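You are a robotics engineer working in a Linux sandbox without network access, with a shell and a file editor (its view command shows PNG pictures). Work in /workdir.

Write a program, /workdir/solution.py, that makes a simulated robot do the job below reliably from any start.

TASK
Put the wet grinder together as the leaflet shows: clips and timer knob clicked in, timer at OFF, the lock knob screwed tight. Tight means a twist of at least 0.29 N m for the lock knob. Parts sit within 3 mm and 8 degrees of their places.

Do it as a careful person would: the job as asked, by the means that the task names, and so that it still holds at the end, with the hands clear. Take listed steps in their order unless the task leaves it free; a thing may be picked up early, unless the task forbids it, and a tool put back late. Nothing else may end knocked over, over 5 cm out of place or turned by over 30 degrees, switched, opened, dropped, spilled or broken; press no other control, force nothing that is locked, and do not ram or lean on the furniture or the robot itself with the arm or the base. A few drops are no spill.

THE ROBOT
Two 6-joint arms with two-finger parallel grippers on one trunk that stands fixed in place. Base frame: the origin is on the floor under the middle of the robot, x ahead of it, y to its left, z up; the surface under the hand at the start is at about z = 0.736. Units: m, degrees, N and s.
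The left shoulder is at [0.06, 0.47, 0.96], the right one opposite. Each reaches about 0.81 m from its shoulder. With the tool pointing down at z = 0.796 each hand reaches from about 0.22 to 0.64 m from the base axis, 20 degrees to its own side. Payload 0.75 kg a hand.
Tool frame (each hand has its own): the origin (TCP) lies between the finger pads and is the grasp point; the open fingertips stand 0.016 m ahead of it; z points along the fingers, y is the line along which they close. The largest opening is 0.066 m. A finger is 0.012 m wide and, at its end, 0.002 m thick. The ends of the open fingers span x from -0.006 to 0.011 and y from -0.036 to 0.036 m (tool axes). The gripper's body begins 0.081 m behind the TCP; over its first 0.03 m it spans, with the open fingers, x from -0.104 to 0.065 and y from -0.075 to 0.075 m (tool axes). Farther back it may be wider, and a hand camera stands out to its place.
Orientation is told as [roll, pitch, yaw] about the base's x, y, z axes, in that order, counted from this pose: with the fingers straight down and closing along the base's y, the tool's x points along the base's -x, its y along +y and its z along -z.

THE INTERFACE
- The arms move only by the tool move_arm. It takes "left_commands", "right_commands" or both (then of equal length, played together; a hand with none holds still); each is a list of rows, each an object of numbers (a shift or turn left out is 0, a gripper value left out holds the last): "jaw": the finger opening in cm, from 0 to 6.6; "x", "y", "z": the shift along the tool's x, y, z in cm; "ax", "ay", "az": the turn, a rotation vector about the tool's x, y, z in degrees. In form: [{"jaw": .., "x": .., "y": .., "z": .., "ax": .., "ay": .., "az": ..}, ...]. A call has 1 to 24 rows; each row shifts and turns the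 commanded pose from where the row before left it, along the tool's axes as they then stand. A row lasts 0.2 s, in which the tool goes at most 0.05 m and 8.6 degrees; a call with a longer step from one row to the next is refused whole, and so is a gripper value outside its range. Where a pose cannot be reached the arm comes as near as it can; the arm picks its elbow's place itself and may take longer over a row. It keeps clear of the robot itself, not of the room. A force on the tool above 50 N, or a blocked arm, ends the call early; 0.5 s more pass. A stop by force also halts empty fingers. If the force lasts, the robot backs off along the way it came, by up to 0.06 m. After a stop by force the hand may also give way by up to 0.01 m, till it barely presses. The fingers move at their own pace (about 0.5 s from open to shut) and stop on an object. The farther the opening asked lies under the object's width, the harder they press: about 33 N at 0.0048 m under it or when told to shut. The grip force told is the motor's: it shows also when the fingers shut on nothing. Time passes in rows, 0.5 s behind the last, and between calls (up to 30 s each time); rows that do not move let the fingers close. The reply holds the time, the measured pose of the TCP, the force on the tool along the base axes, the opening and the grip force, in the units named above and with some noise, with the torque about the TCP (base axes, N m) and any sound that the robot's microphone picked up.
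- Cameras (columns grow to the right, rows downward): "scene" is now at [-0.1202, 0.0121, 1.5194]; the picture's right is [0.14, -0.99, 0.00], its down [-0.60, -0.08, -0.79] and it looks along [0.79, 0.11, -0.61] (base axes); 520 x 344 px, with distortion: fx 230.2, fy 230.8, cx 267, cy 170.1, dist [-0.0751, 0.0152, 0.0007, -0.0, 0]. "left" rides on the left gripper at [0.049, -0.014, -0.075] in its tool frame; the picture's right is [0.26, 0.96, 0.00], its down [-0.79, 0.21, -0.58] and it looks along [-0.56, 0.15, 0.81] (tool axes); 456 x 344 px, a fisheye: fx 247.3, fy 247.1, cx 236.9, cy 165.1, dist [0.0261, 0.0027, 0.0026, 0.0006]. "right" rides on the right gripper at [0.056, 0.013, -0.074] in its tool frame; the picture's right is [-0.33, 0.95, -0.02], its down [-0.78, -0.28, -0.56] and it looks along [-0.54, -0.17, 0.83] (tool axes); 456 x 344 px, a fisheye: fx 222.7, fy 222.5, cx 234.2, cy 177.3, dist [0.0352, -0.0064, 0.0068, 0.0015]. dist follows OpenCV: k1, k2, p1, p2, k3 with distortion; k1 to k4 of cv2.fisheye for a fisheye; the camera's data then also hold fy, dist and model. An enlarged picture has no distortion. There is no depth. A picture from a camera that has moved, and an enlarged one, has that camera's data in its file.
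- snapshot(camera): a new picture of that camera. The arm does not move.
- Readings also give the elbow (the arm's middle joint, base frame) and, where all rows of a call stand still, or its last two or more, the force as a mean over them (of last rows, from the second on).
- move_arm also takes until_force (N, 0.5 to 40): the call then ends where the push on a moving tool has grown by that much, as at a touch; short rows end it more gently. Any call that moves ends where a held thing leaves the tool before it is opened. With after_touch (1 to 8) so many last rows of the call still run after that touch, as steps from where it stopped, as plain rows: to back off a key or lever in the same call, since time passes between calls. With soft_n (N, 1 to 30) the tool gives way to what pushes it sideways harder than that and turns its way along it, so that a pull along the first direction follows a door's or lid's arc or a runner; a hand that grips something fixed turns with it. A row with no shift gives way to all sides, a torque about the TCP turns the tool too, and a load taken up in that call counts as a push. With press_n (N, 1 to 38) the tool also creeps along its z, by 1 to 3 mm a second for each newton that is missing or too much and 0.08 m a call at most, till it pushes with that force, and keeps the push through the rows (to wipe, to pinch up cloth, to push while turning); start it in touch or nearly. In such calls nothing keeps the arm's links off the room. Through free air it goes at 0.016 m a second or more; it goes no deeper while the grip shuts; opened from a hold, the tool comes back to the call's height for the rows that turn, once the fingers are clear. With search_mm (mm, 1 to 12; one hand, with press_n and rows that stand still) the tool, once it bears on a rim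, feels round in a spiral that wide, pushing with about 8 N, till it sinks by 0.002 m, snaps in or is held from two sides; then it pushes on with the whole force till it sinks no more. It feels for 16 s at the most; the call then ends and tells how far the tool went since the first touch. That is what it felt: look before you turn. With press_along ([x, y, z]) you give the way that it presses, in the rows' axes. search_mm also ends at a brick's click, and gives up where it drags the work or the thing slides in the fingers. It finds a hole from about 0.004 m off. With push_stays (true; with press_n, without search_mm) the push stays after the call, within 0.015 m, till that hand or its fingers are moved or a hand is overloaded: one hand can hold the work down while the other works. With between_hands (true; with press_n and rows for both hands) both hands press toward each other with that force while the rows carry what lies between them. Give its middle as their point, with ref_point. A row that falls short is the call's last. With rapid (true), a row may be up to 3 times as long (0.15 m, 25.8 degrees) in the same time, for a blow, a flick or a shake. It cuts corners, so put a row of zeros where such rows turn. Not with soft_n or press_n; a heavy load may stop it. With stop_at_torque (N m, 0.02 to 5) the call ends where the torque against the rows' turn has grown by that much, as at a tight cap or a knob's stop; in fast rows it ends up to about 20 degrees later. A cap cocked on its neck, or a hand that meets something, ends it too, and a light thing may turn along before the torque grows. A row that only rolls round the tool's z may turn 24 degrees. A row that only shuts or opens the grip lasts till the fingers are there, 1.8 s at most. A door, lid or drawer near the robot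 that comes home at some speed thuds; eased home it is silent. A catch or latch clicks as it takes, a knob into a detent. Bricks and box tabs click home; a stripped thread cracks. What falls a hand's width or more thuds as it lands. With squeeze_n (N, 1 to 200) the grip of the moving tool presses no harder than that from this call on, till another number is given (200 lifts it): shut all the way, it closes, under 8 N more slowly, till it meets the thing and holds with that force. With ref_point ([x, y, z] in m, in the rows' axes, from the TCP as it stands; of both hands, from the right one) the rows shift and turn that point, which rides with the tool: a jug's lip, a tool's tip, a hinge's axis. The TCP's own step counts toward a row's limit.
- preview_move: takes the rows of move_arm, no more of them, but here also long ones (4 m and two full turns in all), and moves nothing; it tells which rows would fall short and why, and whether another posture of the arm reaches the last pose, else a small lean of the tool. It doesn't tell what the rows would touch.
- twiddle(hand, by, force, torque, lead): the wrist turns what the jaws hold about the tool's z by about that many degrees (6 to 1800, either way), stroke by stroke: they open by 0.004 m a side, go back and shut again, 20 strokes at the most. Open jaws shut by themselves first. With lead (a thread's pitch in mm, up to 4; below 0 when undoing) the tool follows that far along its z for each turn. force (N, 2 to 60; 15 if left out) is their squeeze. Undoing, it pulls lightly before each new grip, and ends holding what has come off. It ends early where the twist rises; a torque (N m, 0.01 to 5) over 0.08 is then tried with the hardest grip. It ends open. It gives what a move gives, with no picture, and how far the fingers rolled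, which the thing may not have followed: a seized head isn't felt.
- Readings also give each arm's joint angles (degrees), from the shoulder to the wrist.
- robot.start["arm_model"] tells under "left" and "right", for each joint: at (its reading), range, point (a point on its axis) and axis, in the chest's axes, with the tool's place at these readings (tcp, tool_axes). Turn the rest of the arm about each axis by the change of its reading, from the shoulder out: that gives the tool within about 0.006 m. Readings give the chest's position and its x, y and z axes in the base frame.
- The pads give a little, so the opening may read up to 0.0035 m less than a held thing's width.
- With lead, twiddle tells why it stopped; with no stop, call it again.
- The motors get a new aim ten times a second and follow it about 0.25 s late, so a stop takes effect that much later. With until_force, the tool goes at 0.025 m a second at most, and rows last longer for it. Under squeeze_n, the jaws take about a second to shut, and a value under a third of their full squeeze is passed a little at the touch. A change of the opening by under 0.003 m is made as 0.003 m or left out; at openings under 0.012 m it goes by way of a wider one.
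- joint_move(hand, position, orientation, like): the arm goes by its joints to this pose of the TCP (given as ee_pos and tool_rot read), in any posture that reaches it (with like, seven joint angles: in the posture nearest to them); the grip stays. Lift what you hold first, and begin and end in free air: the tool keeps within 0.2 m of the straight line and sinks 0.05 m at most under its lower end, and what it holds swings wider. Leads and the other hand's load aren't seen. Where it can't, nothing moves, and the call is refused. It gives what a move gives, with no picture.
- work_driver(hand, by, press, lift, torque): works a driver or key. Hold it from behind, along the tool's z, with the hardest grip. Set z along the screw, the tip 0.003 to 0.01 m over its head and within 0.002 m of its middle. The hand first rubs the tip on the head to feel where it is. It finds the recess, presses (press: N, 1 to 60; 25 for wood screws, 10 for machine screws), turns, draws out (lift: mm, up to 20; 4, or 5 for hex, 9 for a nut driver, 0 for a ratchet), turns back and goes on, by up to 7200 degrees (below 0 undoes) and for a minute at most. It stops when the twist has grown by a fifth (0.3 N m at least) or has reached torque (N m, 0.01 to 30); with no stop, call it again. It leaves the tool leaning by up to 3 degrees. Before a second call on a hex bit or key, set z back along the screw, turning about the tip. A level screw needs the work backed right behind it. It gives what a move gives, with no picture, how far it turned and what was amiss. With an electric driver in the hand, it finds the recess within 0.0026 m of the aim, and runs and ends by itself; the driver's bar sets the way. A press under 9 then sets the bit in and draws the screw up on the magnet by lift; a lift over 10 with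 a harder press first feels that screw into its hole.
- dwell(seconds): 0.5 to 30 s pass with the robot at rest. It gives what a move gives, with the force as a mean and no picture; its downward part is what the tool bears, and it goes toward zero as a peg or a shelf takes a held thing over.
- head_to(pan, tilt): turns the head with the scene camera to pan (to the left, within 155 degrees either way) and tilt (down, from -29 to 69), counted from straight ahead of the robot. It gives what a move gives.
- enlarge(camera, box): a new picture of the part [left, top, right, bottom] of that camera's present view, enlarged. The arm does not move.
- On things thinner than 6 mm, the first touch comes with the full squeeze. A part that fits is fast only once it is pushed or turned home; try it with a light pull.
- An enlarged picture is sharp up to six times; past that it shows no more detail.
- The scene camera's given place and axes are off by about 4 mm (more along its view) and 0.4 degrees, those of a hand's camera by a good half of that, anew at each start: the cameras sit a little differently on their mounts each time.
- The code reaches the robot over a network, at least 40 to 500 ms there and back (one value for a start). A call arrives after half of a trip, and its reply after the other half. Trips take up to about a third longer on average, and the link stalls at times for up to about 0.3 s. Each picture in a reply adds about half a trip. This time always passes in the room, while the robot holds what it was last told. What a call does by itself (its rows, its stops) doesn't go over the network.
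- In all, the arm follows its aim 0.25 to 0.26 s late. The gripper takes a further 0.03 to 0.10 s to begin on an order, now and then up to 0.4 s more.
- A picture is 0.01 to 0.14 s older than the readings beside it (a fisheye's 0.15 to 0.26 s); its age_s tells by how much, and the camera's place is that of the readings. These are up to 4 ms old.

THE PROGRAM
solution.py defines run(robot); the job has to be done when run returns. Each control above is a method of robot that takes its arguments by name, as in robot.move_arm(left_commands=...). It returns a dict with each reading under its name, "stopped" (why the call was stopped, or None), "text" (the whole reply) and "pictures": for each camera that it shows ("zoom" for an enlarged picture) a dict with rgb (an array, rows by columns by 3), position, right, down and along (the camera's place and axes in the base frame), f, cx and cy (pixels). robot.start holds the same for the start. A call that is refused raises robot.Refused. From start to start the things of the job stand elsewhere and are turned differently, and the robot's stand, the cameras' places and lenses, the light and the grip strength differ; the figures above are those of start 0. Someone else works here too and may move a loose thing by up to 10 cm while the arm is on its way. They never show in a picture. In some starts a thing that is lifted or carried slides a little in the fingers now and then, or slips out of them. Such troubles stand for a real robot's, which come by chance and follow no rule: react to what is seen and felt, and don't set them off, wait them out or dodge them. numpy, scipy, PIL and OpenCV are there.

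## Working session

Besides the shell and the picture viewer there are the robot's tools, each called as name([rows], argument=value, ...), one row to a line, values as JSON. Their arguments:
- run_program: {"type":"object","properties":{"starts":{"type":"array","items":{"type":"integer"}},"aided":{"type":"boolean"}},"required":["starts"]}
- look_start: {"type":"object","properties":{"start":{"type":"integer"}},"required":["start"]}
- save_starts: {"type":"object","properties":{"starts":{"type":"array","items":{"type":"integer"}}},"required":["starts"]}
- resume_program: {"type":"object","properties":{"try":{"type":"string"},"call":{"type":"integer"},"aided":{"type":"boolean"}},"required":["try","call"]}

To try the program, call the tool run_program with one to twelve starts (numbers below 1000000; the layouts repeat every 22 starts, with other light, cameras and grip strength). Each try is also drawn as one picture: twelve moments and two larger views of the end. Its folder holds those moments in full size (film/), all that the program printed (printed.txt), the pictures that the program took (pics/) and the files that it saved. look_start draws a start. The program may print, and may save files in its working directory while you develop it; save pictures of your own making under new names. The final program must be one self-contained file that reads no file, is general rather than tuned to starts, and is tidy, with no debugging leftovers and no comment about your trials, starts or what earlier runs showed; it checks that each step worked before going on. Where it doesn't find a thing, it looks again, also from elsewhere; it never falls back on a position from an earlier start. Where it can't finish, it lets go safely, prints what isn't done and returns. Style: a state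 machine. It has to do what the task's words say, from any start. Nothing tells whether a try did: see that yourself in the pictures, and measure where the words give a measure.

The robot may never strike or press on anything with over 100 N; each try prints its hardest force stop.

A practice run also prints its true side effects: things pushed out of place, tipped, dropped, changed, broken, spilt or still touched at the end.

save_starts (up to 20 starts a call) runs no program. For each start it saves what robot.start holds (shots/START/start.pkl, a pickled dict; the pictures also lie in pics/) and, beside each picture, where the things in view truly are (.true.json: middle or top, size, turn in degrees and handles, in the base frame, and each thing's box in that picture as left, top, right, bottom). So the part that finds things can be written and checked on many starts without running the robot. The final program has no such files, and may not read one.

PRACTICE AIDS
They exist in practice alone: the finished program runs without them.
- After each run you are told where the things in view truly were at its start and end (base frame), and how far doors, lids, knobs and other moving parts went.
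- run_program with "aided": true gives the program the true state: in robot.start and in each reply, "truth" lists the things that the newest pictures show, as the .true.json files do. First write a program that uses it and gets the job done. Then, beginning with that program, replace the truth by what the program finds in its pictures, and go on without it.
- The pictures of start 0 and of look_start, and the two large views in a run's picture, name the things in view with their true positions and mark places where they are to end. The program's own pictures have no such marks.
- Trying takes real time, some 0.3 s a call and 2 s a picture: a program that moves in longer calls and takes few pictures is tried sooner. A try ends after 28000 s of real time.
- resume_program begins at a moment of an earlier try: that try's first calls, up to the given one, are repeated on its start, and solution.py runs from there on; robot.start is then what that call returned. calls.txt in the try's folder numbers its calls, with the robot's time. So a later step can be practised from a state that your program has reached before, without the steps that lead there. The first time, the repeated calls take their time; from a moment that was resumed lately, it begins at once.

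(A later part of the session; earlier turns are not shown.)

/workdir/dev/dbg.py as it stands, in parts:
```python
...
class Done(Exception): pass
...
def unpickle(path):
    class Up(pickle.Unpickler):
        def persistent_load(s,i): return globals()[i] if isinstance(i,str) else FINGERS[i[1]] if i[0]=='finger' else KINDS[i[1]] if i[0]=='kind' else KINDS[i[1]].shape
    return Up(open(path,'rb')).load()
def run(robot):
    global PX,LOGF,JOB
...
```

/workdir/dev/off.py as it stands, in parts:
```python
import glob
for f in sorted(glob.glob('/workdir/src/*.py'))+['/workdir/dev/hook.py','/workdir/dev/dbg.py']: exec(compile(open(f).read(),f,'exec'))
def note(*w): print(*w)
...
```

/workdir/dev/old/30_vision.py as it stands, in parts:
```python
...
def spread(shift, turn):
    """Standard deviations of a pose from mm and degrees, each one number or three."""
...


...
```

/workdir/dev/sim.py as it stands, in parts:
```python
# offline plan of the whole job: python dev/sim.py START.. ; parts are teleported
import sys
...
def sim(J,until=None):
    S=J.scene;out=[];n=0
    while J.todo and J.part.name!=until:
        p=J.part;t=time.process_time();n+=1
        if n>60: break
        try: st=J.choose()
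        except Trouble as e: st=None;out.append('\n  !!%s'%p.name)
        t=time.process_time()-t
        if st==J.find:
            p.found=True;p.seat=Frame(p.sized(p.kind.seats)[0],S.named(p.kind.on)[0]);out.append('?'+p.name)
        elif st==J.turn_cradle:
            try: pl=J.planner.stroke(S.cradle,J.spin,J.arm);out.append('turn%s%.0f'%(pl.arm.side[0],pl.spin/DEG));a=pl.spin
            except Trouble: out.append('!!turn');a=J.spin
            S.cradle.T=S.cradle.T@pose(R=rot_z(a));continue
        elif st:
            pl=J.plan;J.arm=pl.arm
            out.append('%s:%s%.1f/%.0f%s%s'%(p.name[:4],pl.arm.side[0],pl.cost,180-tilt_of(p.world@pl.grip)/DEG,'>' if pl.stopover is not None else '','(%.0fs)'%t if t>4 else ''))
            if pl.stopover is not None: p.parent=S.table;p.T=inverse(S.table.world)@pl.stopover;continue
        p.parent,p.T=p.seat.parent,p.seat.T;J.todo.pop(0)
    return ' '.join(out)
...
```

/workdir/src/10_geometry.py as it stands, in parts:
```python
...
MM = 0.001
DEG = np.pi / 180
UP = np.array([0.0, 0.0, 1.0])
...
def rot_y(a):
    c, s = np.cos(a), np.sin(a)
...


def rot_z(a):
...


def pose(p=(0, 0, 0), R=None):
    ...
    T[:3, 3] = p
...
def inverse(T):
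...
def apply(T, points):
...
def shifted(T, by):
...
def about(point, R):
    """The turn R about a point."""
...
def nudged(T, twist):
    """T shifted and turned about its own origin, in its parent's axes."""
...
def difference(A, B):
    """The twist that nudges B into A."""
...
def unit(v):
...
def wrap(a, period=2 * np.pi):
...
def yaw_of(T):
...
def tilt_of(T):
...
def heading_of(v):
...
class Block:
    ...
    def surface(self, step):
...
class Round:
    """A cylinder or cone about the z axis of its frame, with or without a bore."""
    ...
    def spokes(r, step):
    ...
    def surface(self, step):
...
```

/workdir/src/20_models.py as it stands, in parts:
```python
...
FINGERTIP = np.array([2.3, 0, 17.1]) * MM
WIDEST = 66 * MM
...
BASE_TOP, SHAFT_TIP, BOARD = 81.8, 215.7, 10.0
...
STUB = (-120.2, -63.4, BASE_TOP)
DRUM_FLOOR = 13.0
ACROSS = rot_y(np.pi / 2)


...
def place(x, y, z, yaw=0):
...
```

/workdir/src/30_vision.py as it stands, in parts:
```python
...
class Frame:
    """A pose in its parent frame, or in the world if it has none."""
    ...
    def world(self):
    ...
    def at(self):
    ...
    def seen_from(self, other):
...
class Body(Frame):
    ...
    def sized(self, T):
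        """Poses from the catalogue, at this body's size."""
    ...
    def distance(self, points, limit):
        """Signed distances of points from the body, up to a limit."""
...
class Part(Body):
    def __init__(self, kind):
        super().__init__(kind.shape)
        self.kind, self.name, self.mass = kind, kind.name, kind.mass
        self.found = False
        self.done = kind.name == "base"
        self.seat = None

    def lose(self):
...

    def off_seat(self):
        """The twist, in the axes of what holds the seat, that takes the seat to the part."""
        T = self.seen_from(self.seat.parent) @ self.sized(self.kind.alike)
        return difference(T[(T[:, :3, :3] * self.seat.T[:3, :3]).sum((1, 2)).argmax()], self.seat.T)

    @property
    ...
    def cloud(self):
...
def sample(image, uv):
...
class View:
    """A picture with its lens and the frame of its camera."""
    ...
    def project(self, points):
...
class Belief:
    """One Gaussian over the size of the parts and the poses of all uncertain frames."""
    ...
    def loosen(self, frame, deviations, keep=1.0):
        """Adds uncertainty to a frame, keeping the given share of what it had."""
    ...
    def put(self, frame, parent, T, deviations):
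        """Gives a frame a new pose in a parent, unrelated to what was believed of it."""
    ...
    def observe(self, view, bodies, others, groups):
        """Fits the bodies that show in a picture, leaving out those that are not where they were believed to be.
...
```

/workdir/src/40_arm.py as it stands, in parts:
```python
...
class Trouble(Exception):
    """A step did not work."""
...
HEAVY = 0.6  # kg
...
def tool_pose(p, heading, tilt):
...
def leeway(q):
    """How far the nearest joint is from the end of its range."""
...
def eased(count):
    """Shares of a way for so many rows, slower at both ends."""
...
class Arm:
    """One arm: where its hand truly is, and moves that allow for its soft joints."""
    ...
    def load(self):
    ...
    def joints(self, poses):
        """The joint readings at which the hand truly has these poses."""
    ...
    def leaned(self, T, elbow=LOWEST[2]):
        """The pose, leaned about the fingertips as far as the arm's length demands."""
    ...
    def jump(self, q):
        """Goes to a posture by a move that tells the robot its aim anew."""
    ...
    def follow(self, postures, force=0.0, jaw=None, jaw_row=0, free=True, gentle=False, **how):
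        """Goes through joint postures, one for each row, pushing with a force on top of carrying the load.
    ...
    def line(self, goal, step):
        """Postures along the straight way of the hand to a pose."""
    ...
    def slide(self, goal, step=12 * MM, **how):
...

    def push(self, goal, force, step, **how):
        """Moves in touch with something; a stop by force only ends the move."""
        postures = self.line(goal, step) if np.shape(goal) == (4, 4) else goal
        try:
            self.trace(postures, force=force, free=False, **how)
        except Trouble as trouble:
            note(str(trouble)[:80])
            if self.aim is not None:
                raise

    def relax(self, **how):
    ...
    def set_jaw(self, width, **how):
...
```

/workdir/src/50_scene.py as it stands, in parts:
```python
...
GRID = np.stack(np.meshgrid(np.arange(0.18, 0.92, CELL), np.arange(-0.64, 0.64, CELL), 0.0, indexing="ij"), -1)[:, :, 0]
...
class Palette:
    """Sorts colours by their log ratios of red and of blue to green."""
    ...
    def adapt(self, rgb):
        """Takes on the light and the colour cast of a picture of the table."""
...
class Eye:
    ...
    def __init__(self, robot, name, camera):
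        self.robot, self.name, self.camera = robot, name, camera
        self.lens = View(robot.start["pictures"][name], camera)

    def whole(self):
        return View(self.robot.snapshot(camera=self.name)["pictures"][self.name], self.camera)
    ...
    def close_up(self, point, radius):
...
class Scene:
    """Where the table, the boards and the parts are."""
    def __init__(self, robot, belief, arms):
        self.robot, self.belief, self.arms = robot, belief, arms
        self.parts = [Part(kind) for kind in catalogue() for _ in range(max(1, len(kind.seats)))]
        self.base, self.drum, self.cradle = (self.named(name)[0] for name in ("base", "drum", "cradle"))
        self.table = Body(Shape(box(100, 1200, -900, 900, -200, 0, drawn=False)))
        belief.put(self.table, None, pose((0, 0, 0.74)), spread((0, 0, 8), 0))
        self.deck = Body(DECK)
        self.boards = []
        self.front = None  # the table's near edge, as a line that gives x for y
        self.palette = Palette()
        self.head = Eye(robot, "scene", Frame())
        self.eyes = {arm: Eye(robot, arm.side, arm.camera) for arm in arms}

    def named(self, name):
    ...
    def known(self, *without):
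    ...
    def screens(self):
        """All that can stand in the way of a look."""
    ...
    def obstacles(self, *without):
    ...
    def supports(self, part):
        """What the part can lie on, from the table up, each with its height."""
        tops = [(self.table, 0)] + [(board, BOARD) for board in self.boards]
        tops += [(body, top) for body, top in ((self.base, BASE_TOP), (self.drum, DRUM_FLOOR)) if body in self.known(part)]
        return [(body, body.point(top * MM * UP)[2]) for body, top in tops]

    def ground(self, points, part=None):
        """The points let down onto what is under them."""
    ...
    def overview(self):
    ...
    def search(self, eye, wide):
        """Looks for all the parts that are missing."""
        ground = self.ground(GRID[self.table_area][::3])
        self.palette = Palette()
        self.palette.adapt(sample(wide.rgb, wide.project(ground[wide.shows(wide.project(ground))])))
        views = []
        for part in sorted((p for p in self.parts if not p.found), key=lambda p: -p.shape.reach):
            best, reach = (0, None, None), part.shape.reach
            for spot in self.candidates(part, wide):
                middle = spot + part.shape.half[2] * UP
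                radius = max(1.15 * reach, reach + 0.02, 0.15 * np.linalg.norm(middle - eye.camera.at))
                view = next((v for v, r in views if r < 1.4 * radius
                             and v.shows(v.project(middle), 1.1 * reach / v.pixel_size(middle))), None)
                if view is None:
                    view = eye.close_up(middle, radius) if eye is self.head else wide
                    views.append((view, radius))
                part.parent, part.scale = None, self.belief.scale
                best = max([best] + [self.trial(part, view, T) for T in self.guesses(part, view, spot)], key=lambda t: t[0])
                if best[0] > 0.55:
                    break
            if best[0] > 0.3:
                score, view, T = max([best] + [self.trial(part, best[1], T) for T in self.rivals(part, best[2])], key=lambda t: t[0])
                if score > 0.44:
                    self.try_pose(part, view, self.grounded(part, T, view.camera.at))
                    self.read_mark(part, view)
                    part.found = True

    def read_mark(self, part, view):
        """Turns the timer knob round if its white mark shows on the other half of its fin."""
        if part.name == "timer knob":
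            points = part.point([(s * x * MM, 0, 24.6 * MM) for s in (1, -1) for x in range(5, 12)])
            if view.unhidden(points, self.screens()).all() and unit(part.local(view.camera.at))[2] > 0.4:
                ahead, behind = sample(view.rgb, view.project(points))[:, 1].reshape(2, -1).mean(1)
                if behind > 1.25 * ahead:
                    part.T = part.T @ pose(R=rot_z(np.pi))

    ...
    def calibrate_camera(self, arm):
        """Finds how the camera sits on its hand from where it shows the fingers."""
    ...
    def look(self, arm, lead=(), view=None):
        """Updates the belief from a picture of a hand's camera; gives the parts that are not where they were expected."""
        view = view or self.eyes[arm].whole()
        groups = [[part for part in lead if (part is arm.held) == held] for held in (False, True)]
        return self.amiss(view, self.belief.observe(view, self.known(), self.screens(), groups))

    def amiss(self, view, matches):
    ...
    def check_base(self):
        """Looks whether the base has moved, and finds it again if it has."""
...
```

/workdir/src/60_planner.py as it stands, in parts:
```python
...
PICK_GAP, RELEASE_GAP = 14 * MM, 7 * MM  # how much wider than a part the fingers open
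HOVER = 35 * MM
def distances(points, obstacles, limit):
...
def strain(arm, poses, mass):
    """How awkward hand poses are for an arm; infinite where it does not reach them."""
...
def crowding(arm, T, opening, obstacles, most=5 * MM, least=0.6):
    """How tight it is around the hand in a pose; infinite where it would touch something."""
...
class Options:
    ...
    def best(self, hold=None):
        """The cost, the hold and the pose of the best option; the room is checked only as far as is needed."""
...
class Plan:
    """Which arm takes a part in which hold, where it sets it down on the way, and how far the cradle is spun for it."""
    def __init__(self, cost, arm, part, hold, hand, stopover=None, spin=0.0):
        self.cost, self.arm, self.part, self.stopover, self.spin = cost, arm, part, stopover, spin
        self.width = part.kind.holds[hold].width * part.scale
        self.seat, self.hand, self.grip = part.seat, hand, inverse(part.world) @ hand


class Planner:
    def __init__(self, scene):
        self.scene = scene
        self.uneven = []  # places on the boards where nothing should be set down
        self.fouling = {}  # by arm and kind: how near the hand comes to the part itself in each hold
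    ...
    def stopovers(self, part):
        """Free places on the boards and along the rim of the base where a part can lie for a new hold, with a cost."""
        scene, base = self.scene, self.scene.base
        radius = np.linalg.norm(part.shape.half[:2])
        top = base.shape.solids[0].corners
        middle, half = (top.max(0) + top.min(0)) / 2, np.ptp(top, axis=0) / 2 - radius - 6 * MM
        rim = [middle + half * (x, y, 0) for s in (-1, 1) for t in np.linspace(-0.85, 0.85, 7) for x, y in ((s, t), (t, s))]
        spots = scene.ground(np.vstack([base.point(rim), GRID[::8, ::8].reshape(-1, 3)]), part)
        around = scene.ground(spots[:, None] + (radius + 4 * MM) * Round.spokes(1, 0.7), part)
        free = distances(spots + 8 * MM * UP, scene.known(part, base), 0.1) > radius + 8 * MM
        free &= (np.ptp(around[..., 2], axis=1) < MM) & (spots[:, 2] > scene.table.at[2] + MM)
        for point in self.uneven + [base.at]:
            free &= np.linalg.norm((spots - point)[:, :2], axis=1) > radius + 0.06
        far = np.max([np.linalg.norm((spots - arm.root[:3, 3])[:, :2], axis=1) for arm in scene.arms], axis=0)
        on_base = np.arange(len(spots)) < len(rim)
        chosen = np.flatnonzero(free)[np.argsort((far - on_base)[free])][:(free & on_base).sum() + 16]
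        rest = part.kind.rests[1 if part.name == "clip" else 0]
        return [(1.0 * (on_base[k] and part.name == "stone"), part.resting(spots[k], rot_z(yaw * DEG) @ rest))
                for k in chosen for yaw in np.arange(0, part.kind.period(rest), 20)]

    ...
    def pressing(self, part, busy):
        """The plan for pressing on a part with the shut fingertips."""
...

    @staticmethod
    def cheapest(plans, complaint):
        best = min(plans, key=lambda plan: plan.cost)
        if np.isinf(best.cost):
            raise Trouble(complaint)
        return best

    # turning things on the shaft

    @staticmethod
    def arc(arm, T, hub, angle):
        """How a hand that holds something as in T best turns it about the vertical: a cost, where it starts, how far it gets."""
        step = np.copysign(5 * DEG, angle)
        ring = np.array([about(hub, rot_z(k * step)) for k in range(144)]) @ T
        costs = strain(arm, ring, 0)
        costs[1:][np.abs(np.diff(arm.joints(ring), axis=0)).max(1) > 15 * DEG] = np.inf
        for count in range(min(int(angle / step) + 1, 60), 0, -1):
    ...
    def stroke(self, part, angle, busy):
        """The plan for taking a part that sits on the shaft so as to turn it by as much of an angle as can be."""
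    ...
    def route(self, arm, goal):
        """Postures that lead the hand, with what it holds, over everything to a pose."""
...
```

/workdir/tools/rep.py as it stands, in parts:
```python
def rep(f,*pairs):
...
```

```bash
cd /workdir && cat > src/70_job.py <<'EOF'


# ---------------------------------------------------------------- the job

PATIENCE = 10  # setbacks allowed for one part
LEVEL = np.array([1, 1, 1, 0, 0, 1])  # takes the tilt out of a twist
HARD_PULL = 27.0  # N: beyond this an arm can only draw the base by swinging at its waist
TIGHT = 0.4  # N m: the twist asked for, with a margin for the joints' friction


def note(*words):
    pass


class Job:
    """A state machine: each state is a method that does one step, checks it and returns the next state."""

    def __init__(self, robot):
        self.robot = robot
        self.belief = Belief()
        self.arms = [Arm(robot, side, self.belief) for side in ("left", "right")]
        self.scene = Scene(robot, self.belief, self.arms)
        self.planner = Planner(self.scene)
        self.todo = self.scene.parts[1:]
        self.arm = self.plan = None
        self.bearing = None  # the pose of the hand that was chosen for setting the held part down
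        self.spin = 0.0  # the turn that the cradle or the lock knob is to get
        self.drag = 12.0  # the force in N that slides the base
        self.setbacks = self.rounds = self.presses = self.pulls = 0

    @property
    def part(self):
        return self.todo[0]

    def run(self, state=None):
        state = state or self.survey
        while state and self.setbacks < PATIENCE + 4:
            try:
                state = self.step(state)
            except (Trouble, self.robot.Refused) as trouble:
                print(trouble)
                self.setbacks += 1
                state = self.recover
        print("Not put on: " + ", ".join(part.name for part in self.todo) if self.todo else "The grinder is put together.")

    def step(self, state):
        return state()

    # moves and looks that several states use

    @staticmethod
    def home(arm):
        return tool_pose((0.25, arm.sign * 0.44, 1.08), 0, 0)

    def use(self, arm):
        """Only one arm is over the table at a time."""
        if self.arm not in (None, arm):
            self.travel(self.home(self.arm))
            self.arm.jump(self.arm.joints(self.home(self.arm)))
        self.arm = arm

    def travel(self, goal, jaw=None):
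        way = self.planner.route(self.arm, goal)
        self.arm.follow(np.vstack([way, way[-1:]]), jaw=jaw, jaw_row=len(way) // 2)

    def rise(self, by=HOVER, **how):
        self.arm.slide(self.arm.leaned(shifted(self.arm.hand.world, by * UP)), **how)

    def look(self, *lead, view=None):
        """Looks from the working hand; tells whether the first of the given parts is where it was expected."""
        amiss = self.scene.look(self.arm, lead, view)
        return not any((self.scene.base if part.done else part) in amiss for part in lead[:1])

    def peer(self, target, distance, turn=0, tilt=5, spin=0):
        """Turns the working hand's camera on a place, if the arm reaches, and looks there for what is missing."""
        arm, camera = self.arm, self.arm.camera.T
        R = tool_pose(target, heading_of(target - arm.root[:3, 3]) + turn * DEG, tilt * DEG)[:3, :3] @ rot_z(spin * DEG)
        goal = arm.leaned(pose(target - R @ (camera[:3, 3] + distance * camera[:3, 2]), R), 35 * DEG)
        if leeway(arm.joints(goal)) > 0 and crowding(arm, goal, WIDEST, self.scene.obstacles()) == 0:
            self.travel(goal, jaw=WIDEST)
            view = self.scene.eyes[arm].whole()
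            self.look(view=view)
            if not spin:
                self.scene.search(self.scene.eyes[arm], view)

    def miss(self, goal):
        """Where the fingertips are against where a pose would have them."""
        return apply(self.arm.hand.world, FINGERTIP) - apply(goal, FINGERTIP)

    def settle(self, goal, tolerance=1.3 * MM, tries=3):
        for _ in range(tries):
            turn = np.linalg.norm(difference(goal, self.arm.hand.world)[3:])
            if np.linalg.norm(self.miss(goal) * [1, 1, 0.5]) < tolerance and turn < DEG:
                return
            self.correct(goal)

    def correct(self, goal):
        self.travel(goal) if self.arm.load > HEAVY else self.arm.slide(goal)

    def jolt(self):
        """After a touch, the base may have slid and the cradle turned."""
        self.belief.loosen(self.scene.base, spread((1, 1, 0), (0, 0, 0.4)))
        if self.scene.cradle.done:
            self.belief.loosen(self.scene.cradle, spread((0.3, 0.3, 0), (0.3, 0.3, 5)))

    def close_on(self, plan):
        """Comes down on a part from above, after a last look, and shuts the fingers on it."""
        self.use(plan.arm)
        arm, part = plan.arm, plan.part
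        clear = apply(part.world, part.cloud())[:, 2].max() + 12 * MM - apply(plan.hand, FINGERTIP)[2]
        for height in sorted({max(clear, HOVER), np.clip(clear, HOVER, 50 * MM)}, reverse=True):
            self.travel(plan.over(height), jaw=plan.width + PICK_GAP)
            self.belief.loosen(part, spread((1, 1, 0.2), (0.2, 0.2, 2)))
            if not self.look(part):
                part.lose()
                raise Trouble(f"the {part.name} is not where it was")
        self.settle(plan.over(HOVER), 4 * MM, 1)
        arm.slide(plan.over(0.5 * MM))
        self.grasp(plan)

    def grasp(self, plan):
        arm, part, goal = plan.arm, plan.part, plan.over(0)
        self.settle(goal, 1.5 * MM, 2)
        note("at grip", self.miss(goal) / MM)
        if np.linalg.norm(self.miss(goal)) < 4.5 * MM:
            arm.set_jaw(0)
            note("width", arm.width / MM, plan.width / MM)
            if -5 * MM < arm.width - plan.width < 3 * MM:
                return
        part.lose()
        raise Trouble(f"the fingers did not get hold of the {part.name}")

    def check_held(self):
        if abs(self.arm.width - self.plan.width) > 6 * MM:
            self.belief.put(self.part, self.scene.table, self.part.seen_from(self.scene.table), spread(0, 0))
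            self.arm.held, self.part.found = None, False
            raise Trouble(f"the {self.part.name} has slipped out of the fingers")

    def look_at_held(self):
        """Sees how the part lies in the fingers and where the grinder stands."""
        arm, part, base = self.arm, self.part, self.scene.base
        self.check_held()
        eye, lead = self.scene.eyes[arm], (part, part.seat.parent)
        view = eye.whole()
        self.belief.loosen(arm.grip, spread((1.2, 0.2, 1.2), (1, 1 if part.name == "clip" else 4, 1)))
        amiss = self.scene.look(arm, lead, view)
        if part in amiss or base in amiss:
            self.belief.loosen(arm.grip, spread((5, 0.3, 5), (4, 15, 4)) * (part in amiss))
            self.belief.loosen(base, spread((8, 8, 0), (0, 0, 3)) * (base in amiss))
            amiss = self.scene.look(arm, lead, view)
        if part in amiss or base in amiss:
            raise Trouble(f"the {part.name} does not lie well in the fingers" if part in amiss else "the base has moved")
        if part.name == "clip":
            self.belief.loosen(arm.grip, spread((0.5, 0.1, 0.5), (0.3, 2, 0.3)))
            self.look(part, view=eye.close_up(part.middle, 0.035))

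    def destination(self):
        """The held part's seat, a little aside after a failed try. A clip is to lean on its stone and not away."""
        part = self.part
        lean = pose((-0.5 * MM, 0, 0)) @ about(0.012 * UP, rot_y(-3 * DEG)) if part.name == "clip" else np.eye(4)
        return shifted(part.seat.world @ lean, 0.9 * MM * rot_z(2.4 * self.setbacks)[0] * (self.setbacks > 1))

    def placing(self, where):
        """The hand's pose, with the least turn from the chosen one, that brings the held part to a pose."""
        poses = where @ self.part.sized(self.part.kind.alike) @ self.arm.hand.seen_from(self.part)
        return poses[np.argmax((poses[:, :3, :3] * self.bearing[:3, :3]).sum((1, 2)))]

    def let_go(self, place):
        """Leaves the held part at a place and looks whether it stays there."""
        arm, part = self.arm, self.part
        doubt = spread((1.5, 0.5, 0.7), 1) if part.name == "clip" and place is part.seat else spread(1.5, 2)
        self.belief.put(part, place.parent, nudged(place.T, part.offset(place) * LEVEL), doubt)
        if part.mass < HEAVY:
            arm.relax()
        arm.held = None
        arm.follow(arm.q[None], jaw=self.plan.width + RELEASE_GAP, free=False)
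        self.jolt()
        for _ in range(2):
            self.rise()
            part.found = self.look(part, place.parent)
            if part.found:
                break

    def skew(self):
        """How far the cradle is turned from where the leaflet shows it."""
        return self.scene.cradle.offset(self.scene.cradle.seat)[5]

    def swing(self, start, angle):
        """Postures that take the hand from a pose round the shaft."""
        hub = self.scene.base.point(SHAFT_TIP * MM * UP)
        shares = eased(int(abs(angle) / (7 * DEG)) + 3)
        return np.array([self.arm.joints(about(hub, rot_z(share * angle)) @ start) for share in shares])

    def press(self, goal):
        """Presses down harder and harder till something snaps."""
        arm, before = self.arm, 4
        for force in (14, 21, 27, 32, 37, 42, 46):
            q = arm.joints(shifted(goal, self.miss(goal)[2] * UP))
            arm.push(np.array([q, q]), np.outer([(before + force) / 2, force], -UP))
            note("press", force, self.miss(goal) / MM, arm.force)
            before = force
            if arm.snapped or arm.aim is None or np.linalg.norm(arm.force) > 44 or np.linalg.norm(self.miss(goal)) > 9 * MM:
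                break
        self.part.fast = arm.snapped
        arm.relax()

    # states: getting ready

    def survey(self):
        for arm in self.arms:
            self.scene.calibrate_camera(arm)
            arm.jump(arm.joints(self.home(arm)))
        self.scene.survey()
        self.planner.uneven = [stone.at for stone in self.scene.named("stone")]
        return self.calibrate

    def calibrate(self):
        """Learns how each hand truly stands against its readings from looks at the things on the table."""
        scene = self.scene
        for arm in self.arms:
            self.use(arm)
            near = np.mean([p.at for p in scene.known(scene.base) if arm.sign * p.at[1] > 0] or [scene.sides[arm]], axis=0)
            top = scene.base.point(BASE_TOP * MM * UP) if scene.base.found else scene.sides[arm] * [1, 0, 1.1]
            for view in ((near, 0.33, 0, -10), (near, 0.3, 50, 20, 70), (near, 0.3, -50, 20, -70), (top, 0.32, 0, 10)):
                self.peer(*view)
        return self.pull_base if scene.base.found else self.finish

    def pull_base(self):
        """Draws the base by its shaft toward the table's edge, where the hands can reach down into the drum."""
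        base, hard = self.scene.base, self.drag > HARD_PULL
        plan = self.planner.pulling(hard, 0.012 * (self.pulls > 0), self.arm) if self.pulls < 8 else None
        if plan is None:
            self.setbacks = 0
            return self.choose
        self.pulls += 1
        self.close_on(plan)
        arm, moved = self.arm, np.zeros(3)
        for _ in range(7):
            shift = self.planner.base_shift(arm, self.drag > HARD_PULL, 0.008)[1]
            if shift is None or arm.width < plan.width - 5 * MM:
                break
            reach = min((41 - self.drag) / 0.9 * MM + 2 * np.linalg.norm(moved), 0.06)
            moved = self.tug(plan, shift * min(1, reach / np.linalg.norm(shift)))
        arm.set_jaw(plan.width + 2 * PICK_GAP)
        self.jolt()
        arm.slide(shifted(arm.hand.world, 0.02 * UP - 0.07 * arm.hand.world[:3, 2]), 25 * MM)
        if not self.look(base):
            raise Trouble("the base has not followed the hand")
        return self.pull_base

    def tug(self, plan, step):
        """Draws the base by a step, learns from its lag how hard it slides, and gives the way that it went."""
        arm, base = self.arm, self.scene.base
        before, goal = apply(arm.hand.world, FINGERTIP), shifted(arm.hand.world, step)
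        goal[2, 3] = plan.hand[2, 3]
        change = (arm.joints(goal) - arm.q) * (np.eye(6)[0] if self.drag > HARD_PULL else 1)
        shares = eased(int(np.linalg.norm(step) / (4 * MM)) + 3)
        arm.push(arm.q + np.outer(shares, change), self.drag * (unit(step) + 0.4 * UP), gentle=True)
        note("force", arm.force)
        arm.relax()
        moved = (apply(arm.hand.world, FINGERTIP) - before) * [1, 1, 0]
        self.drag = np.clip(self.drag + 0.7 * (step - moved) @ unit(step) / MM, 5, 38)
        lost = arm.width < plan.width - 5 * MM
        base.T = shifted(base.T, moved / (1 + lost))
        self.belief.loosen(base, spread([4, 4, 0] + lost * np.abs(moved) / (3 * MM), (0, 0, 3)))
        self.look(base)
        note("pulled", arm.side, step, moved, self.drag)
        return moved

    # states: one part after the other

    def choose(self):
        """Decides what the next part of the leaflet needs."""
        self.rounds += 1
        if not self.todo or self.rounds > 3 * PATIENCE or self.setbacks > PATIENCE:
            return self.finish
        part = self.part
        if not part.found:
            return self.find
        if part.seated() and self.presses < 2:
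            return {"clip": self.click, "timer knob": self.click, "lock knob": self.screw}.get(part.name, self.tick_off)
        if part.name == "sleeve" and abs(self.skew()) > 4 * DEG:
            self.spin = -self.skew()
            return self.turn_cradle
        taken = [other.seat.T for other in self.scene.named(part.name) if other.done]
        plans = []
        for T in part.sized(part.kind.seats):
            if not any(np.allclose(T, other, atol=0.01) for other in taken):
                part.seat = Frame(T, self.scene.named(part.kind.on)[0])
                plans.append(self.planner.plan(part))
        self.plan = plan = self.planner.cheapest(plans, f"no hold brings the {part.name} to its place")
        part.seat, self.spin = plan.seat, plan.spin
        note("plan", part.name, plan.arm.side, plan.cost, 180 - tilt_of(plan.hand) / DEG, plan.stopover is not None, plan.spin / DEG)
        return self.turn_cradle if plan.spin else self.pick

    def find(self):
        """Looks for a missing part, first from the head and then from the hands."""
        scene, part = self.scene, self.part
        self.use(None)
        scene.check_base()
        scene.search(scene.head, scene.overview())
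        for k, target in enumerate(scene.hiding_places(part)):
            if part.found:
                return self.choose
            self.use(self.arms[int(target[1] < scene.base.at[1])])
            self.peer(target, 0.32, 40 * ((k + self.setbacks) % 3 - 1), 10)
        if not part.found:
            raise Trouble(f"the {part.name} is not to be seen")
        return self.choose

    def turn_cradle(self):
        """Turns the cradle by its hub."""
        cradle = self.scene.cradle
        plan = self.planner.stroke(cradle, self.spin, self.arm)
        note("stroke", plan.arm.side, self.spin / DEG, plan.spin / DEG, 180 - tilt_of(plan.hand) / DEG)
        self.close_on(plan)
        arm = self.arm
        before = arm.hand.world
        arm.push(self.swing(plan.over(0), plan.spin + np.sign(plan.spin) * DEG), 0)
        cradle.T = cradle.T @ pose(R=rot_z(yaw_of(arm.hand.world @ inverse(before))))
        arm.set_jaw(plan.width + PICK_GAP)
        self.rise()
        self.jolt()
        self.look(cradle)
        note("turned", self.skew() / DEG)
        return self.choose

    def pick(self):
        plan, part = self.plan, self.part
        self.close_on(plan)
        arm = self.arm
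        planned = part.seen_from(arm.hand) @ plan.grip
        slid = pose((apply(planned, FINGERTIP) - FINGERTIP) * [1, 0, 1], rot_y(difference(planned, np.eye(4))[4]))
        self.belief.put(arm.grip, arm.hand, pose(FINGERTIP), spread((1, 0.4, 1), 1.5))
        self.belief.put(part, arm.grip, slid @ pose(-FINGERTIP) @ inverse(plan.grip), spread(0, 0))
        arm.held, arm.snapped, part.fast, plan.hand, self.presses = part, False, False, arm.hand.world, 0
        self.rise(free=part.mass < 0.2)
        self.check_held()
        if part.mass > 0.2:
            rising = arm.force[2]
            arm.slide(shifted(arm.hand.world, -10 * MM * UP), 4 * MM, free=False)
            part.mass = float(np.clip(-(rising + arm.force[2]) / 2 / 9.8, 0.7 * part.kind.mass, 2 * part.kind.mass))
            note("mass", rising, arm.force[2])
        return self.carry

    def carry(self):
        arm, part = self.arm, self.part
        if self.plan.stopover is not None:
            return self.set_aside
        self.bearing = self.planner.placing(arm, part, part.seat.world, part.entry + 7 * MM)
        if part.name == "lock knob":
            _, self.bearing, self.spin = self.planner.arc(arm, self.bearing, part.seat.at, -np.pi)
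        self.travel(arm.leaned(shifted(self.bearing, self.planner.rise(part) * UP)))
        return self.align

    def set_aside(self):
        """Lays the part down where it can be taken in a better hold or by the other hand."""
        arm, table, where = self.arm, self.scene.table, self.plan.stopover
        self.bearing = self.planner.placing(arm, self.part, where, HOVER)
        self.travel(shifted(self.bearing, 20 * MM * UP))
        self.look_at_held()
        arm.push(arm.line(shifted(self.placing(where), -1.5 * MM * UP), 6 * MM), -UP)
        self.let_go(Frame(inverse(table.world) @ where, table))
        return self.choose

    def align(self):
        """Brings the held part exactly over its seat."""
        above = (self.part.entry + 7 * MM) * UP
        self.belief.loosen(self.scene.base, spread((0.3, 0.3, 0.1), (0, 0, 0.2)))
        for _ in range(4):
            self.look_at_held()
            goal = shifted(self.placing(self.destination()), above)
            twist = difference(goal, self.arm.hand.world)
            note("align", twist / spread(1, 1), difference(self.arm.grip.T, pose(FINGERTIP)) / spread(1, 1))
            if (np.abs(twist) < spread((3, 3, 12), 3.5)).all():
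                break
            self.correct(goal)
        self.settle(goal, MM)
        return self.start_thread if self.part.name == "lock knob" else self.insert

    def insert(self):
        arm, part = self.arm, self.part
        goal, long = self.placing(self.destination()), part.entry > 40 * MM
        for height, room, step in [(part.entry - 26 * MM, 10 * MM, 5 * MM)] * int(long) + [(0, 4.5 * MM, (5 + 4 * long) * MM)]:
            arm.push(arm.line(shifted(goal, (height - 2 * MM) * UP), step), -2 * UP)
            note("insert", height / MM, self.miss(goal) / MM, arm.force)
            if self.miss(goal)[2] > height + room:
                arm.push(arm.line(shifted(goal, (part.entry + 7 * MM) * UP), 6 * MM), 0)
                raise Trouble(f"the {part.name} does not go into its place")
        if part.name == "timer knob":
            self.press(goal)
        return self.release

    def start_thread(self):
        """Sets the lock knob on the shaft and gives it a first turn, in which it finds the thread."""
        arm, part = self.arm, self.part
        goal = shifted(self.placing(self.destination()), (part.entry - 3 * MM) * UP)
        arm.push(arm.line(goal, 4 * MM), -4 * UP)
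        arm.push(self.swing(goal, self.spin), -3 * UP)
        self.jolt()
        self.look_at_held()
        note("thread", part.offset(part.seat) / spread(1, 1))
        if part.offset(part.seat)[2] > part.entry - 2.2 * MM:
            self.rise(15 * MM)
            raise Trouble("the lock knob does not find the thread")
        return self.release

    def release(self):
        part = self.part
        self.let_go(part.seat)
        part.fast = self.arm.snapped
        note("seated", part.name, part.found, part.offset(part.seat) / spread(1, 1))
        return self.choose

    def click(self):
        """Presses a clip or the timer knob home with the shut fingertips."""
        part = self.part
        if part.fast:
            return self.tick_off
        plan = self.planner.pressing(part, self.arm)
        if plan.spin:
            self.spin = plan.spin
            return self.turn_cradle
        self.use(plan.arm)
        arm = self.arm
        arm.snapped, self.presses = False, self.presses + 1
        self.travel(plan.over(10 * MM), jaw=0)
        self.settle(plan.over(10 * MM))
        arm.push(arm.line(plan.over(-5 * MM), 5 * MM), -4 * UP)
        self.press(plan.over(-3 * MM))
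        self.rise(jaw=0.04, jaw_row=2, free=False)
        self.jolt()
        self.belief.loosen(part, spread(1, 1))
        part.found = self.look(part, part.seat.parent) or part.fast
        note("clicked", part.fast, part.found, part.offset(part.seat) / spread(1, 1))
        return self.tick_off if part.fast and part.name == "clip" else self.choose

    def screw(self):
        """Turns the lock knob, stroke by stroke, till it is down on the washer and the twist has risen."""
        part = self.part
        plan = self.planner.stroke(part, -2 * np.pi, self.arm)
        self.close_on(plan)
        arm, idle = self.arm, []
        for _ in range(int(9 * 2 * np.pi / abs(plan.spin))):
            start = plan.over(0)
            arm.push(self.swing(start, plan.spin), -3 * UP * (len(idle) < 2), stop_at_torque=TIGHT + 0.1)
            twist, turned = arm.torque[2], wrap(yaw_of(arm.hand.world @ inverse(start)) - plan.spin / 2) + plan.spin / 2
            arm.set_jaw(plan.width + PICK_GAP)
            self.jolt()
            self.belief.loosen(part, spread((0, 0, 1), 0))
            if not self.look(part):
                raise Trouble("the lock knob is not on the shaft")
            note("screw", turned / DEG, twist, part.offset(part.seat)[2] / MM)
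            if twist > np.median(idle or 0.25) + TIGHT and part.offset(part.seat)[2] < 1.5 * MM:
                return self.tick_off
            idle.append(min(twist, 0.35))
            arm.follow(self.swing(about(part.at, rot_z(turned)) @ plan.over(0), -turned))
            self.grasp(plan)
        raise Trouble("the lock knob does not get tight")

    def tick_off(self):
        part = self.todo.pop(0)
        part.done = True
        self.belief.put(part, part.seat.parent, nudged(part.seat.T, part.offset(part.seat) * [1, 1, 0, 0, 0, 1]),
                        spread((0.5, 0.5, 0.3), (0.3, 0.3, 1)))
        self.setbacks = self.rounds = self.presses = 0
        return self.choose

    # states: after a setback, and at the end

    def recover(self):
        arm = self.arm
        if arm:
            arm.aim = None
            self.jolt()
        if arm and arm.held:
            self.check_held()
            self.scene.check_base()
            return self.carry if self.setbacks % 4 and self.setbacks < PATIENCE else self.put_back
        if arm:
            arm.set_jaw(min(arm.width + RELEASE_GAP, WIDEST))
            self.use(None)
        if self.scene.front is None:
            return self.survey
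        self.scene.check_base()
        return self.choose if self.rounds or self.scene.parts[1].done else self.pull_base

    def put_back(self):
        """Sets the held part down where it was taken."""
        arm, part, table = self.arm, self.part, self.scene.table
        self.travel(arm.leaned(shifted(self.plan.hand, 20 * MM * UP)))
        arm.push(arm.line(self.plan.hand, 5 * MM), -UP)
        self.let_go(Frame(part.seen_from(table), table))
        part.lose()
        return self.choose

    def finish(self):
        self.use(None)


def run(robot):
    Job(robot).run()
EOF
PYTHONPATH=tools python - <<'EOF'
from rep import *
rep('src/30_vision.py',
'''        self.found = False
        self.done = kind.name == "base"
''','''        self.found = self.fast = False
        self.done = kind.name == "base"
''',
'''    def off_seat(self):
        """The twist, in the axes of what holds the seat, that takes the seat to the part."""
        T = self.seen_from(self.seat.parent) @ self.sized(self.kind.alike)
        return difference(T[(T[:, :3, :3] * self.seat.T[:3, :3]).sum((1, 2)).argmax()], self.seat.T)
''','''    def offset(self, place):
        """The twist that takes a place to the part, in the axes of the place's parent."""
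        T = self.seen_from(place.parent) @ self.sized(self.kind.alike)
        return difference(T[(T[:, :3, :3] * place.T[:3, :3]).sum((1, 2)).argmax()], place.T)

    def seated(self):
        """Whether it is in its place, though perhaps not yet pressed or screwed home."""
        rise = {"lock knob": 9, "clip": 4.5, "timer knob": 4.5}.get(self.name, 3)
        return bool(self.seat) and (np.abs(self.offset(self.seat)) < spread((3, 3, rise), 6)).all()
''')
rep('src/40_arm.py',
'''    def push(self, goal, force, step, **how):
        """Moves in touch with something; a stop by force only ends the move."""
        postures = self.line(goal, step) if np.shape(goal) == (4, 4) else goal
''','''    def push(self, postures, force, **how):
        """Moves in touch with something; a stop by force or torque only ends the move."""
''')
rep('src/50_scene.py',
'''        tops += [(body, top) for body, top in ((self.base, BASE_TOP), (self.drum, DRUM_FLOOR)) if body in self.known(part)]
        return [(body, body.point(top * MM * UP)[2]) for body, top in tops]
''','''        tops += [(body, TOPS[body.name]) for body in self.known(part) if body.name in TOPS]
        return sorted(((body, body.point(top * MM * UP)[2]) for body, top in tops), key=lambda support: support[1])
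''',
'''        """What the part can lie on, from the table up, each with its height."""''','''        """What the part can lie on, from the table up, each with its height."""''',
'''view = eye.close_up(middle, radius) if eye is self.head else wide''','''view = eye.close_up(middle, radius)''',
'''        """Looks for all the parts that are missing."""
''','''        """Looks for all the parts that are missing."""
        if self.known() == self.parts:
            return
''',
'''        self.palette = Palette()
        self.palette.adapt(sample(wide.rgb, wide.project(ground[''','''        self.palette = eye.palette = Palette()
        self.palette.adapt(sample(wide.rgb, wide.project(ground[''',
'''        self.lens = View(robot.start["pictures"][name], camera)
''','''        self.lens = View(robot.start["pictures"][name], camera)
        self.palette = Palette()
''',
'''        view = view or self.eyes[arm].whole()
''','''        view, self.palette = view or self.eyes[arm].whole(), self.eyes[arm].palette
''',
'''        return self.amiss(view, self.belief.observe(view, self.known(), self.screens(), groups))
''','''        amiss = self.amiss(view, self.belief.observe(view, self.known(), self.screens(), groups))
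        for part in set(lead) - set(amiss):
            self.read_mark(part, view)
        return amiss
''',
'''    def read_mark(self, part, view):''','''    def hiding_places(self, part):
        """Where the hands should look for a part that the head does not see."""
        top = self.base.point(BASE_TOP * MM * UP)
        places = [part.at] * bool(part.parent)
        for arm, side in self.sides.items():
            places += [top + (x, arm.sign * 0.06, 0) for x in (0.06, -0.06)] + [side + (x, 0, 0) for x in (0.15, -0.1)]
        return self.ground(places)

    def read_mark(self, part, view):''',
'''        self.front = None ''','''        self.sides = {arm: self.table.at + (0.57, arm.sign * 0.29, 0) for arm in arms}
        self.front = None ''')
rep('src/20_models.py','''DRUM_FLOOR = 13.0
''','''DRUM_FLOOR = 13.0
TOPS = {"base": BASE_TOP, "drum": DRUM_FLOOR, "cover": 9.0}  # the levels on parts at which other things can lie
''')
rep('src/60_planner.py',
'''inverse(part.world) @ hand

''','''inverse(part.world) @ hand

    def over(self, height):
        """The hand's pose at a height over its hold on the part as that now stands."""
        return self.arm.leaned(shifted(self.part.world @ self.grip, height * UP), 28 * DEG)

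''',
'''        spots = scene.ground(np.vstack([base.point(rim), GRID[::8, ::8].reshape(-1, 3)]), part)
        around = scene.ground(spots[:, None] + (radius + 4 * MM) * Round.spokes(1, 0.7), part)
        free = distances(spots + 8 * MM * UP, scene.known(part, base), 0.1) > radius + 8 * MM
        free &= (np.ptp(around[..., 2], axis=1) < MM) & (spots[:, 2] > scene.table.at[2] + MM)
        for point in self.uneven + [base.at]:
            free &= np.linalg.norm((spots - point)[:, :2], axis=1) > radius + 0.06
''','''        rim += list(0.06 * Round.spokes(1, 0.7))
        spots = scene.ground(np.vstack([base.point(rim), GRID[::8, ::8].reshape(-1, 3)]), part)
        around = scene.ground(spots[:, None] + (radius + 4 * MM) * Round.spokes(1, 0.7), part)
        free = distances(spots + 8 * MM * UP, scene.known(part, base), 0.1) > radius + 8 * MM
        free &= (np.ptp(around[..., 2], axis=1) < MM) & (spots[:, 2] > scene.table.at[2] + MM)
        for point in self.uneven + [base.at, scene.drum.at]:
            free &= np.linalg.norm((spots - point)[:, :2], axis=1) > radius + 0.07
        free |= (around[..., 2] > base.point(0.17 * UP)[2]).all(1)
''',
'"""Free places on the boards and along the rim of the base where a part can lie for a new hold, with a cost."""',
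'"""Free places on the boards, the base and the fitted cover where a part can lie for a new hold, with a cost."""',
'''    # turning things on the shaft
''','''    # drawing the base nearer

    def base_shift(self, arm, hard, worth):
        """The gain in reach and the straight shift that brings the base nearest to the arms, clear of all else.

        If it slides hard, only shifts round the arm's waist count.
        """
        scene, base = self.scene, self.scene.base
        foot = base.shape.solids[1]
        outline = foot.surface(0.02)
        outline = outline[(outline[:, 2] < 2 * MM) & (foot.distance(outline + 0.02 * UP) > -MM)]
        outline = base.point(np.vstack([outline + z * UP for z in (0.005, 0.015, 0.04)]))
        shifts = np.array([(x, y, 0) for x in np.arange(0, -0.2, -0.005) for y in np.arange(-0.08, 0.081, 0.005)])
        length, others = np.linalg.norm(shifts, axis=1), scene.known(base) + scene.boards
        need = min(8 * MM, distances(outline, others, 0.01).min())
        moved = outline + shifts[:, None]
        overhang = (np.polyval(scene.front, moved[..., 1]) - moved[..., 0]).max(1)
        left, right = (np.linalg.norm((base.at + shifts - each.root[:3, 3])[:, :2], axis=1) for each in scene.arms)
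        cost = (np.maximum(right, 0.53) + 0.4 * np.maximum(left, 0.53) + 0.1 * length + 4 * np.maximum(left, 0.6)
                + 2 * np.maximum(np.minimum(left, right), 0.59) + 1.2 * np.maximum(overhang, 0))
        gain = cost[length.argmin()] - cost
        free = (overhang < 40 * MM) & (moved[..., 0].min(1) > 0.21) & (gain > worth) & (length > 12 * MM)
        if hard:
            free &= np.abs((left if arm.sign > 0 else right) - np.linalg.norm((base.at - arm.root[:3, 3])[:2])) < 2.5 * MM
        for k in np.flatnonzero(free)[np.argsort(cost[free])]:
            if all(distances(outline + share * shifts[k], others, 0.01).min() >= need - MM for share in np.linspace(1, 0, 12)):
                return gain[k], shifts[k]
        return 0.0, None

    def pulling(self, hard, worth, busy):
        """The plan for taking the base by its shaft, if a pull gains enough."""
        base, plans = self.scene.base, []
        for arm in self.scene.arms:
            gain, shift = self.base_shift(arm, hard, worth)
            if shift is not None:
                own = np.array([hold.cost for hold in base.kind.holds]) + 0.3 * (arm is not busy) - 50 * gain
                options = self.options(arm, base, base.world, 2 * PICK_GAP, HOVER, own)
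                options.cost += 4 * (1 - (options.poses[..., :3, 1] @ unit(shift)) ** 2) + strain(arm, pose(shift) @ options.poses, 0)
                cost, h, T = options.best()
                plans += [Plan(cost, arm, base, h, T)] * int(cost < np.inf)
        return min(plans, key=lambda plan: plan.cost, default=None)

    # turning things on the shaft
''')
rep('dev/dbg.py','''    return Up(open(path,'rb')).load()
''','''    J=Up(open(path,'rb')).load();J.planner.fouling={}
    if not hasattr(J,'drag'):
        J.drag=12.;J.rounds=J.presses=0;J.bearing=J.upright;J.scene.sides={a:J.scene.table.at+(.57,a.sign*.29,0) for a in J.arms}
        for p in J.scene.parts: p.done=p not in J.todo;p.fast=False
        for a in J.arms: a.snapped=False;J.scene.eyes[a].palette=Palette()
    return J
''')
rep('dev/sim.py',"p.parent,p.T=p.seat.parent,p.seat.T;J.todo.pop(0)","p.parent,p.T=p.seat.parent,p.seat.T;J.todo.pop(0);p.done=True;J.rounds=0")
EOF
time bash tools/simall.sh
```

```text
0 D [0.587, 0.634] coup:r1.2/35 drum:l0.9/22 coll:r0.9/25 crad:r0.8/35 turnr-30 ston:r3.9/9 turnl160 ston:r4.0/10 clip:r10.3/20>(5s) turnr30 clip:l1.8/58 clip:r10.2/30> turnr-60 clip:l1.9/58 wipe:r0.9/25 turnl90 wipe:r2.6/30 ?sleeve wash:r1.0/25 lock:r1.0/30 cove:l1.9/45 time:r0.4/15
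1 D [0.604, 0.581] coup:r1.4/35 drum:l3.7/23 coll:r0.3/15 crad:r0.6/30 ston:r0.6/0 turnr105 ston:r0.4/0 clip:r9.5/20>(4s) clip:r2.5/62 clip:r9.5/20> clip:r2.7/78 wipe:r3.1/30 turnr60 wipe:r0.1/5 ?sleeve wash:r0.3/15 lock:r0.3/15 cove:l0.6/30 time:r6.5/0> time:l1.5/30
2 D [0.601, 0.591] coup:r1.4/35 drum:l2.6/35 coll:r0.5/15 crad:r0.4/25 ston:r1.9/5 turnr105 ston:r0.7/0 clip:r9.1/0>(9s) clip:r4.3/58 clip:r0.3/8 wipe:r1.5/30 wipe:r0.6/15 turnr75 slee:l6.3/50 wash:r0.3/15 lock:r0.4/20 cove:l0.4/25 time:r0.6/15
3 D [0.58, 0.637] coup:r1.3/35 drum:l1.4/17 coll:r1.0/25 crad:r0.6/30 turnr-30 ston:r5.0/6 turnr-110 turnl-75 ston:r5.6/7 clip:r9.5/30>(6s) clip:l2.6/58 turnr-110 turnl-60 clip:r4.4/0 turnl75 wipe:r1.4/35 wipe:r0.2/15 ?sleeve wash:r1.1/25 lock:r1.2/30 cove:l0.9/35 time:r0.2/10
4 D [0.587, 0.609] coup:r1.4/35 drum:l2.0/20 coll:r0.5/20 crad:r0.6/25 turnr-45 ston:r1.4/3 turnr135 turnr30 ston:r1.7/3 clip:r10.2/0>(12s) clip:r5.2/58 clip:r11.9/30>(7s) turnr30 clip:l2.5/58 turnl30 wipe:r0.2/15 turnr-90 wipe:r0.2/15 ?sleeve wash:r0.7/20 lock:r0.7/20 cove:l0.4/25 time:r0.4/15
5 D [0.561, 0.589] coup:r1.5/35 drum:l0.5/18 coll:r0.3/15 crad:r0.3/20 ston:r0.9/0 turnr120 ston:r0.8/0 clip:r14.3/10>(14s) clip:r5.6/58 clip:r11.2/0>(8s) clip:l3.2/58 wipe:r0.6/15 wipe:r1.6/35 turnr60 slee:l0.1/10 wash:r0.6/15 lock:r0.5/15 cove:l0.1/15 time:r0.4/15
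6 D [0.585, 0.608] coup:r1.3/35 drum:l2.0/20 coll:r0.5/20 crad:r0.5/25 ston:r1.7/3 turnl150 ston:r1.1/3 clip:r16.1/40>(9s) turnr30 clip:l5.2/66 clip:r11.8/10>(5s) clip:r4.2/58 wipe:r1.2/20 turnr-75 wipe:r0.6/10 ?sleeve wash:r0.8/20 lock:r0.8/20 cove:l0.3/20 time:r0.3/10
7 D [0.604, 0.607] coup:r1.3/35 drum:l1.8/32 coll:r0.5/20 crad:r0.5/25 ston:r1.9/3 ?stone clip:r9.0/10>(6s) clip:r2.5/58 clip:r1.2/8 wipe:r3.4/15 wipe:r1.7/30 ?sleeve wash:r0.9/20 lock:r0.5/20 cove:l0.4/20 time:r0.4/15
8 D [0.531, 0.671] coup:l1.1/35 drum:l0.4/10 coll:r1.7/35 crad:r1.6/40 ston:r8.5/6> ston:l3.4/32 ston:r9.7/21> ston:l4.8/26 clip:r9.4/28>(5s) clip:l2.4/66 clip:r10.2/10>(4s) clip:l3.1/70 turnl60 wipe:r1.3/20 turnl-165 wipe:r1.4/25 turnl-75 slee:l1.1/50 wash:r1.6/40 lock:r1.7/40 cove:l0.1/10 time:r0.3/10
9 D [0.61, 0.554] coup:r1.5/35 drum:l4.2/25 coll:r0.2/10 crad:r0.3/10 ston:r0.6/0 turnr90 ston:r0.8/0 clip:r0.1/8 clip:r0.5/20 wipe:r0.0/5 wipe:r1.0/15 ?sleeve wash:r0.4/10 lock:r0.2/10 cove:l0.4/25 time:r0.2/10
10 D [0.621, 0.519] coup:r1.6/35 drum:l6.2/32 coll:r0.0/0 crad:r0.0/5 ston:r0.5/0 ston:r1.5/0 clip:r9.2/30>(10s) clip:r2.3/62 clip:r9.4/20>(5s) clip:r2.8/62 wipe:r0.1/5 wipe:r0.4/5 slee:l0.5/25 wash:r0.0/0 lock:r0.1/0 cove:l2.6/50 time:r0.3/15
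11 D [0.598, 0.643] coup:r1.3/35 drum:l1.4/25 coll:r1.2/35 crad:r0.9/30 turnr-45 ston:r6.0/9 turnr-105 turnl-75 ston:r6.0/9 clip:r10.3/0> turnr45 clip:l3.4/58 clip:r10.7/0> turnl-105 clip:l3.9/58 wipe:r0.5/20 turnl120 wipe:r1.2/15 ?sleeve wash:r1.2/30 lock:r1.3/30 cove:l0.8/35 time:r0.5/15
real	3m5.938s
user	5m28.114s
sys	0m0.966s
```

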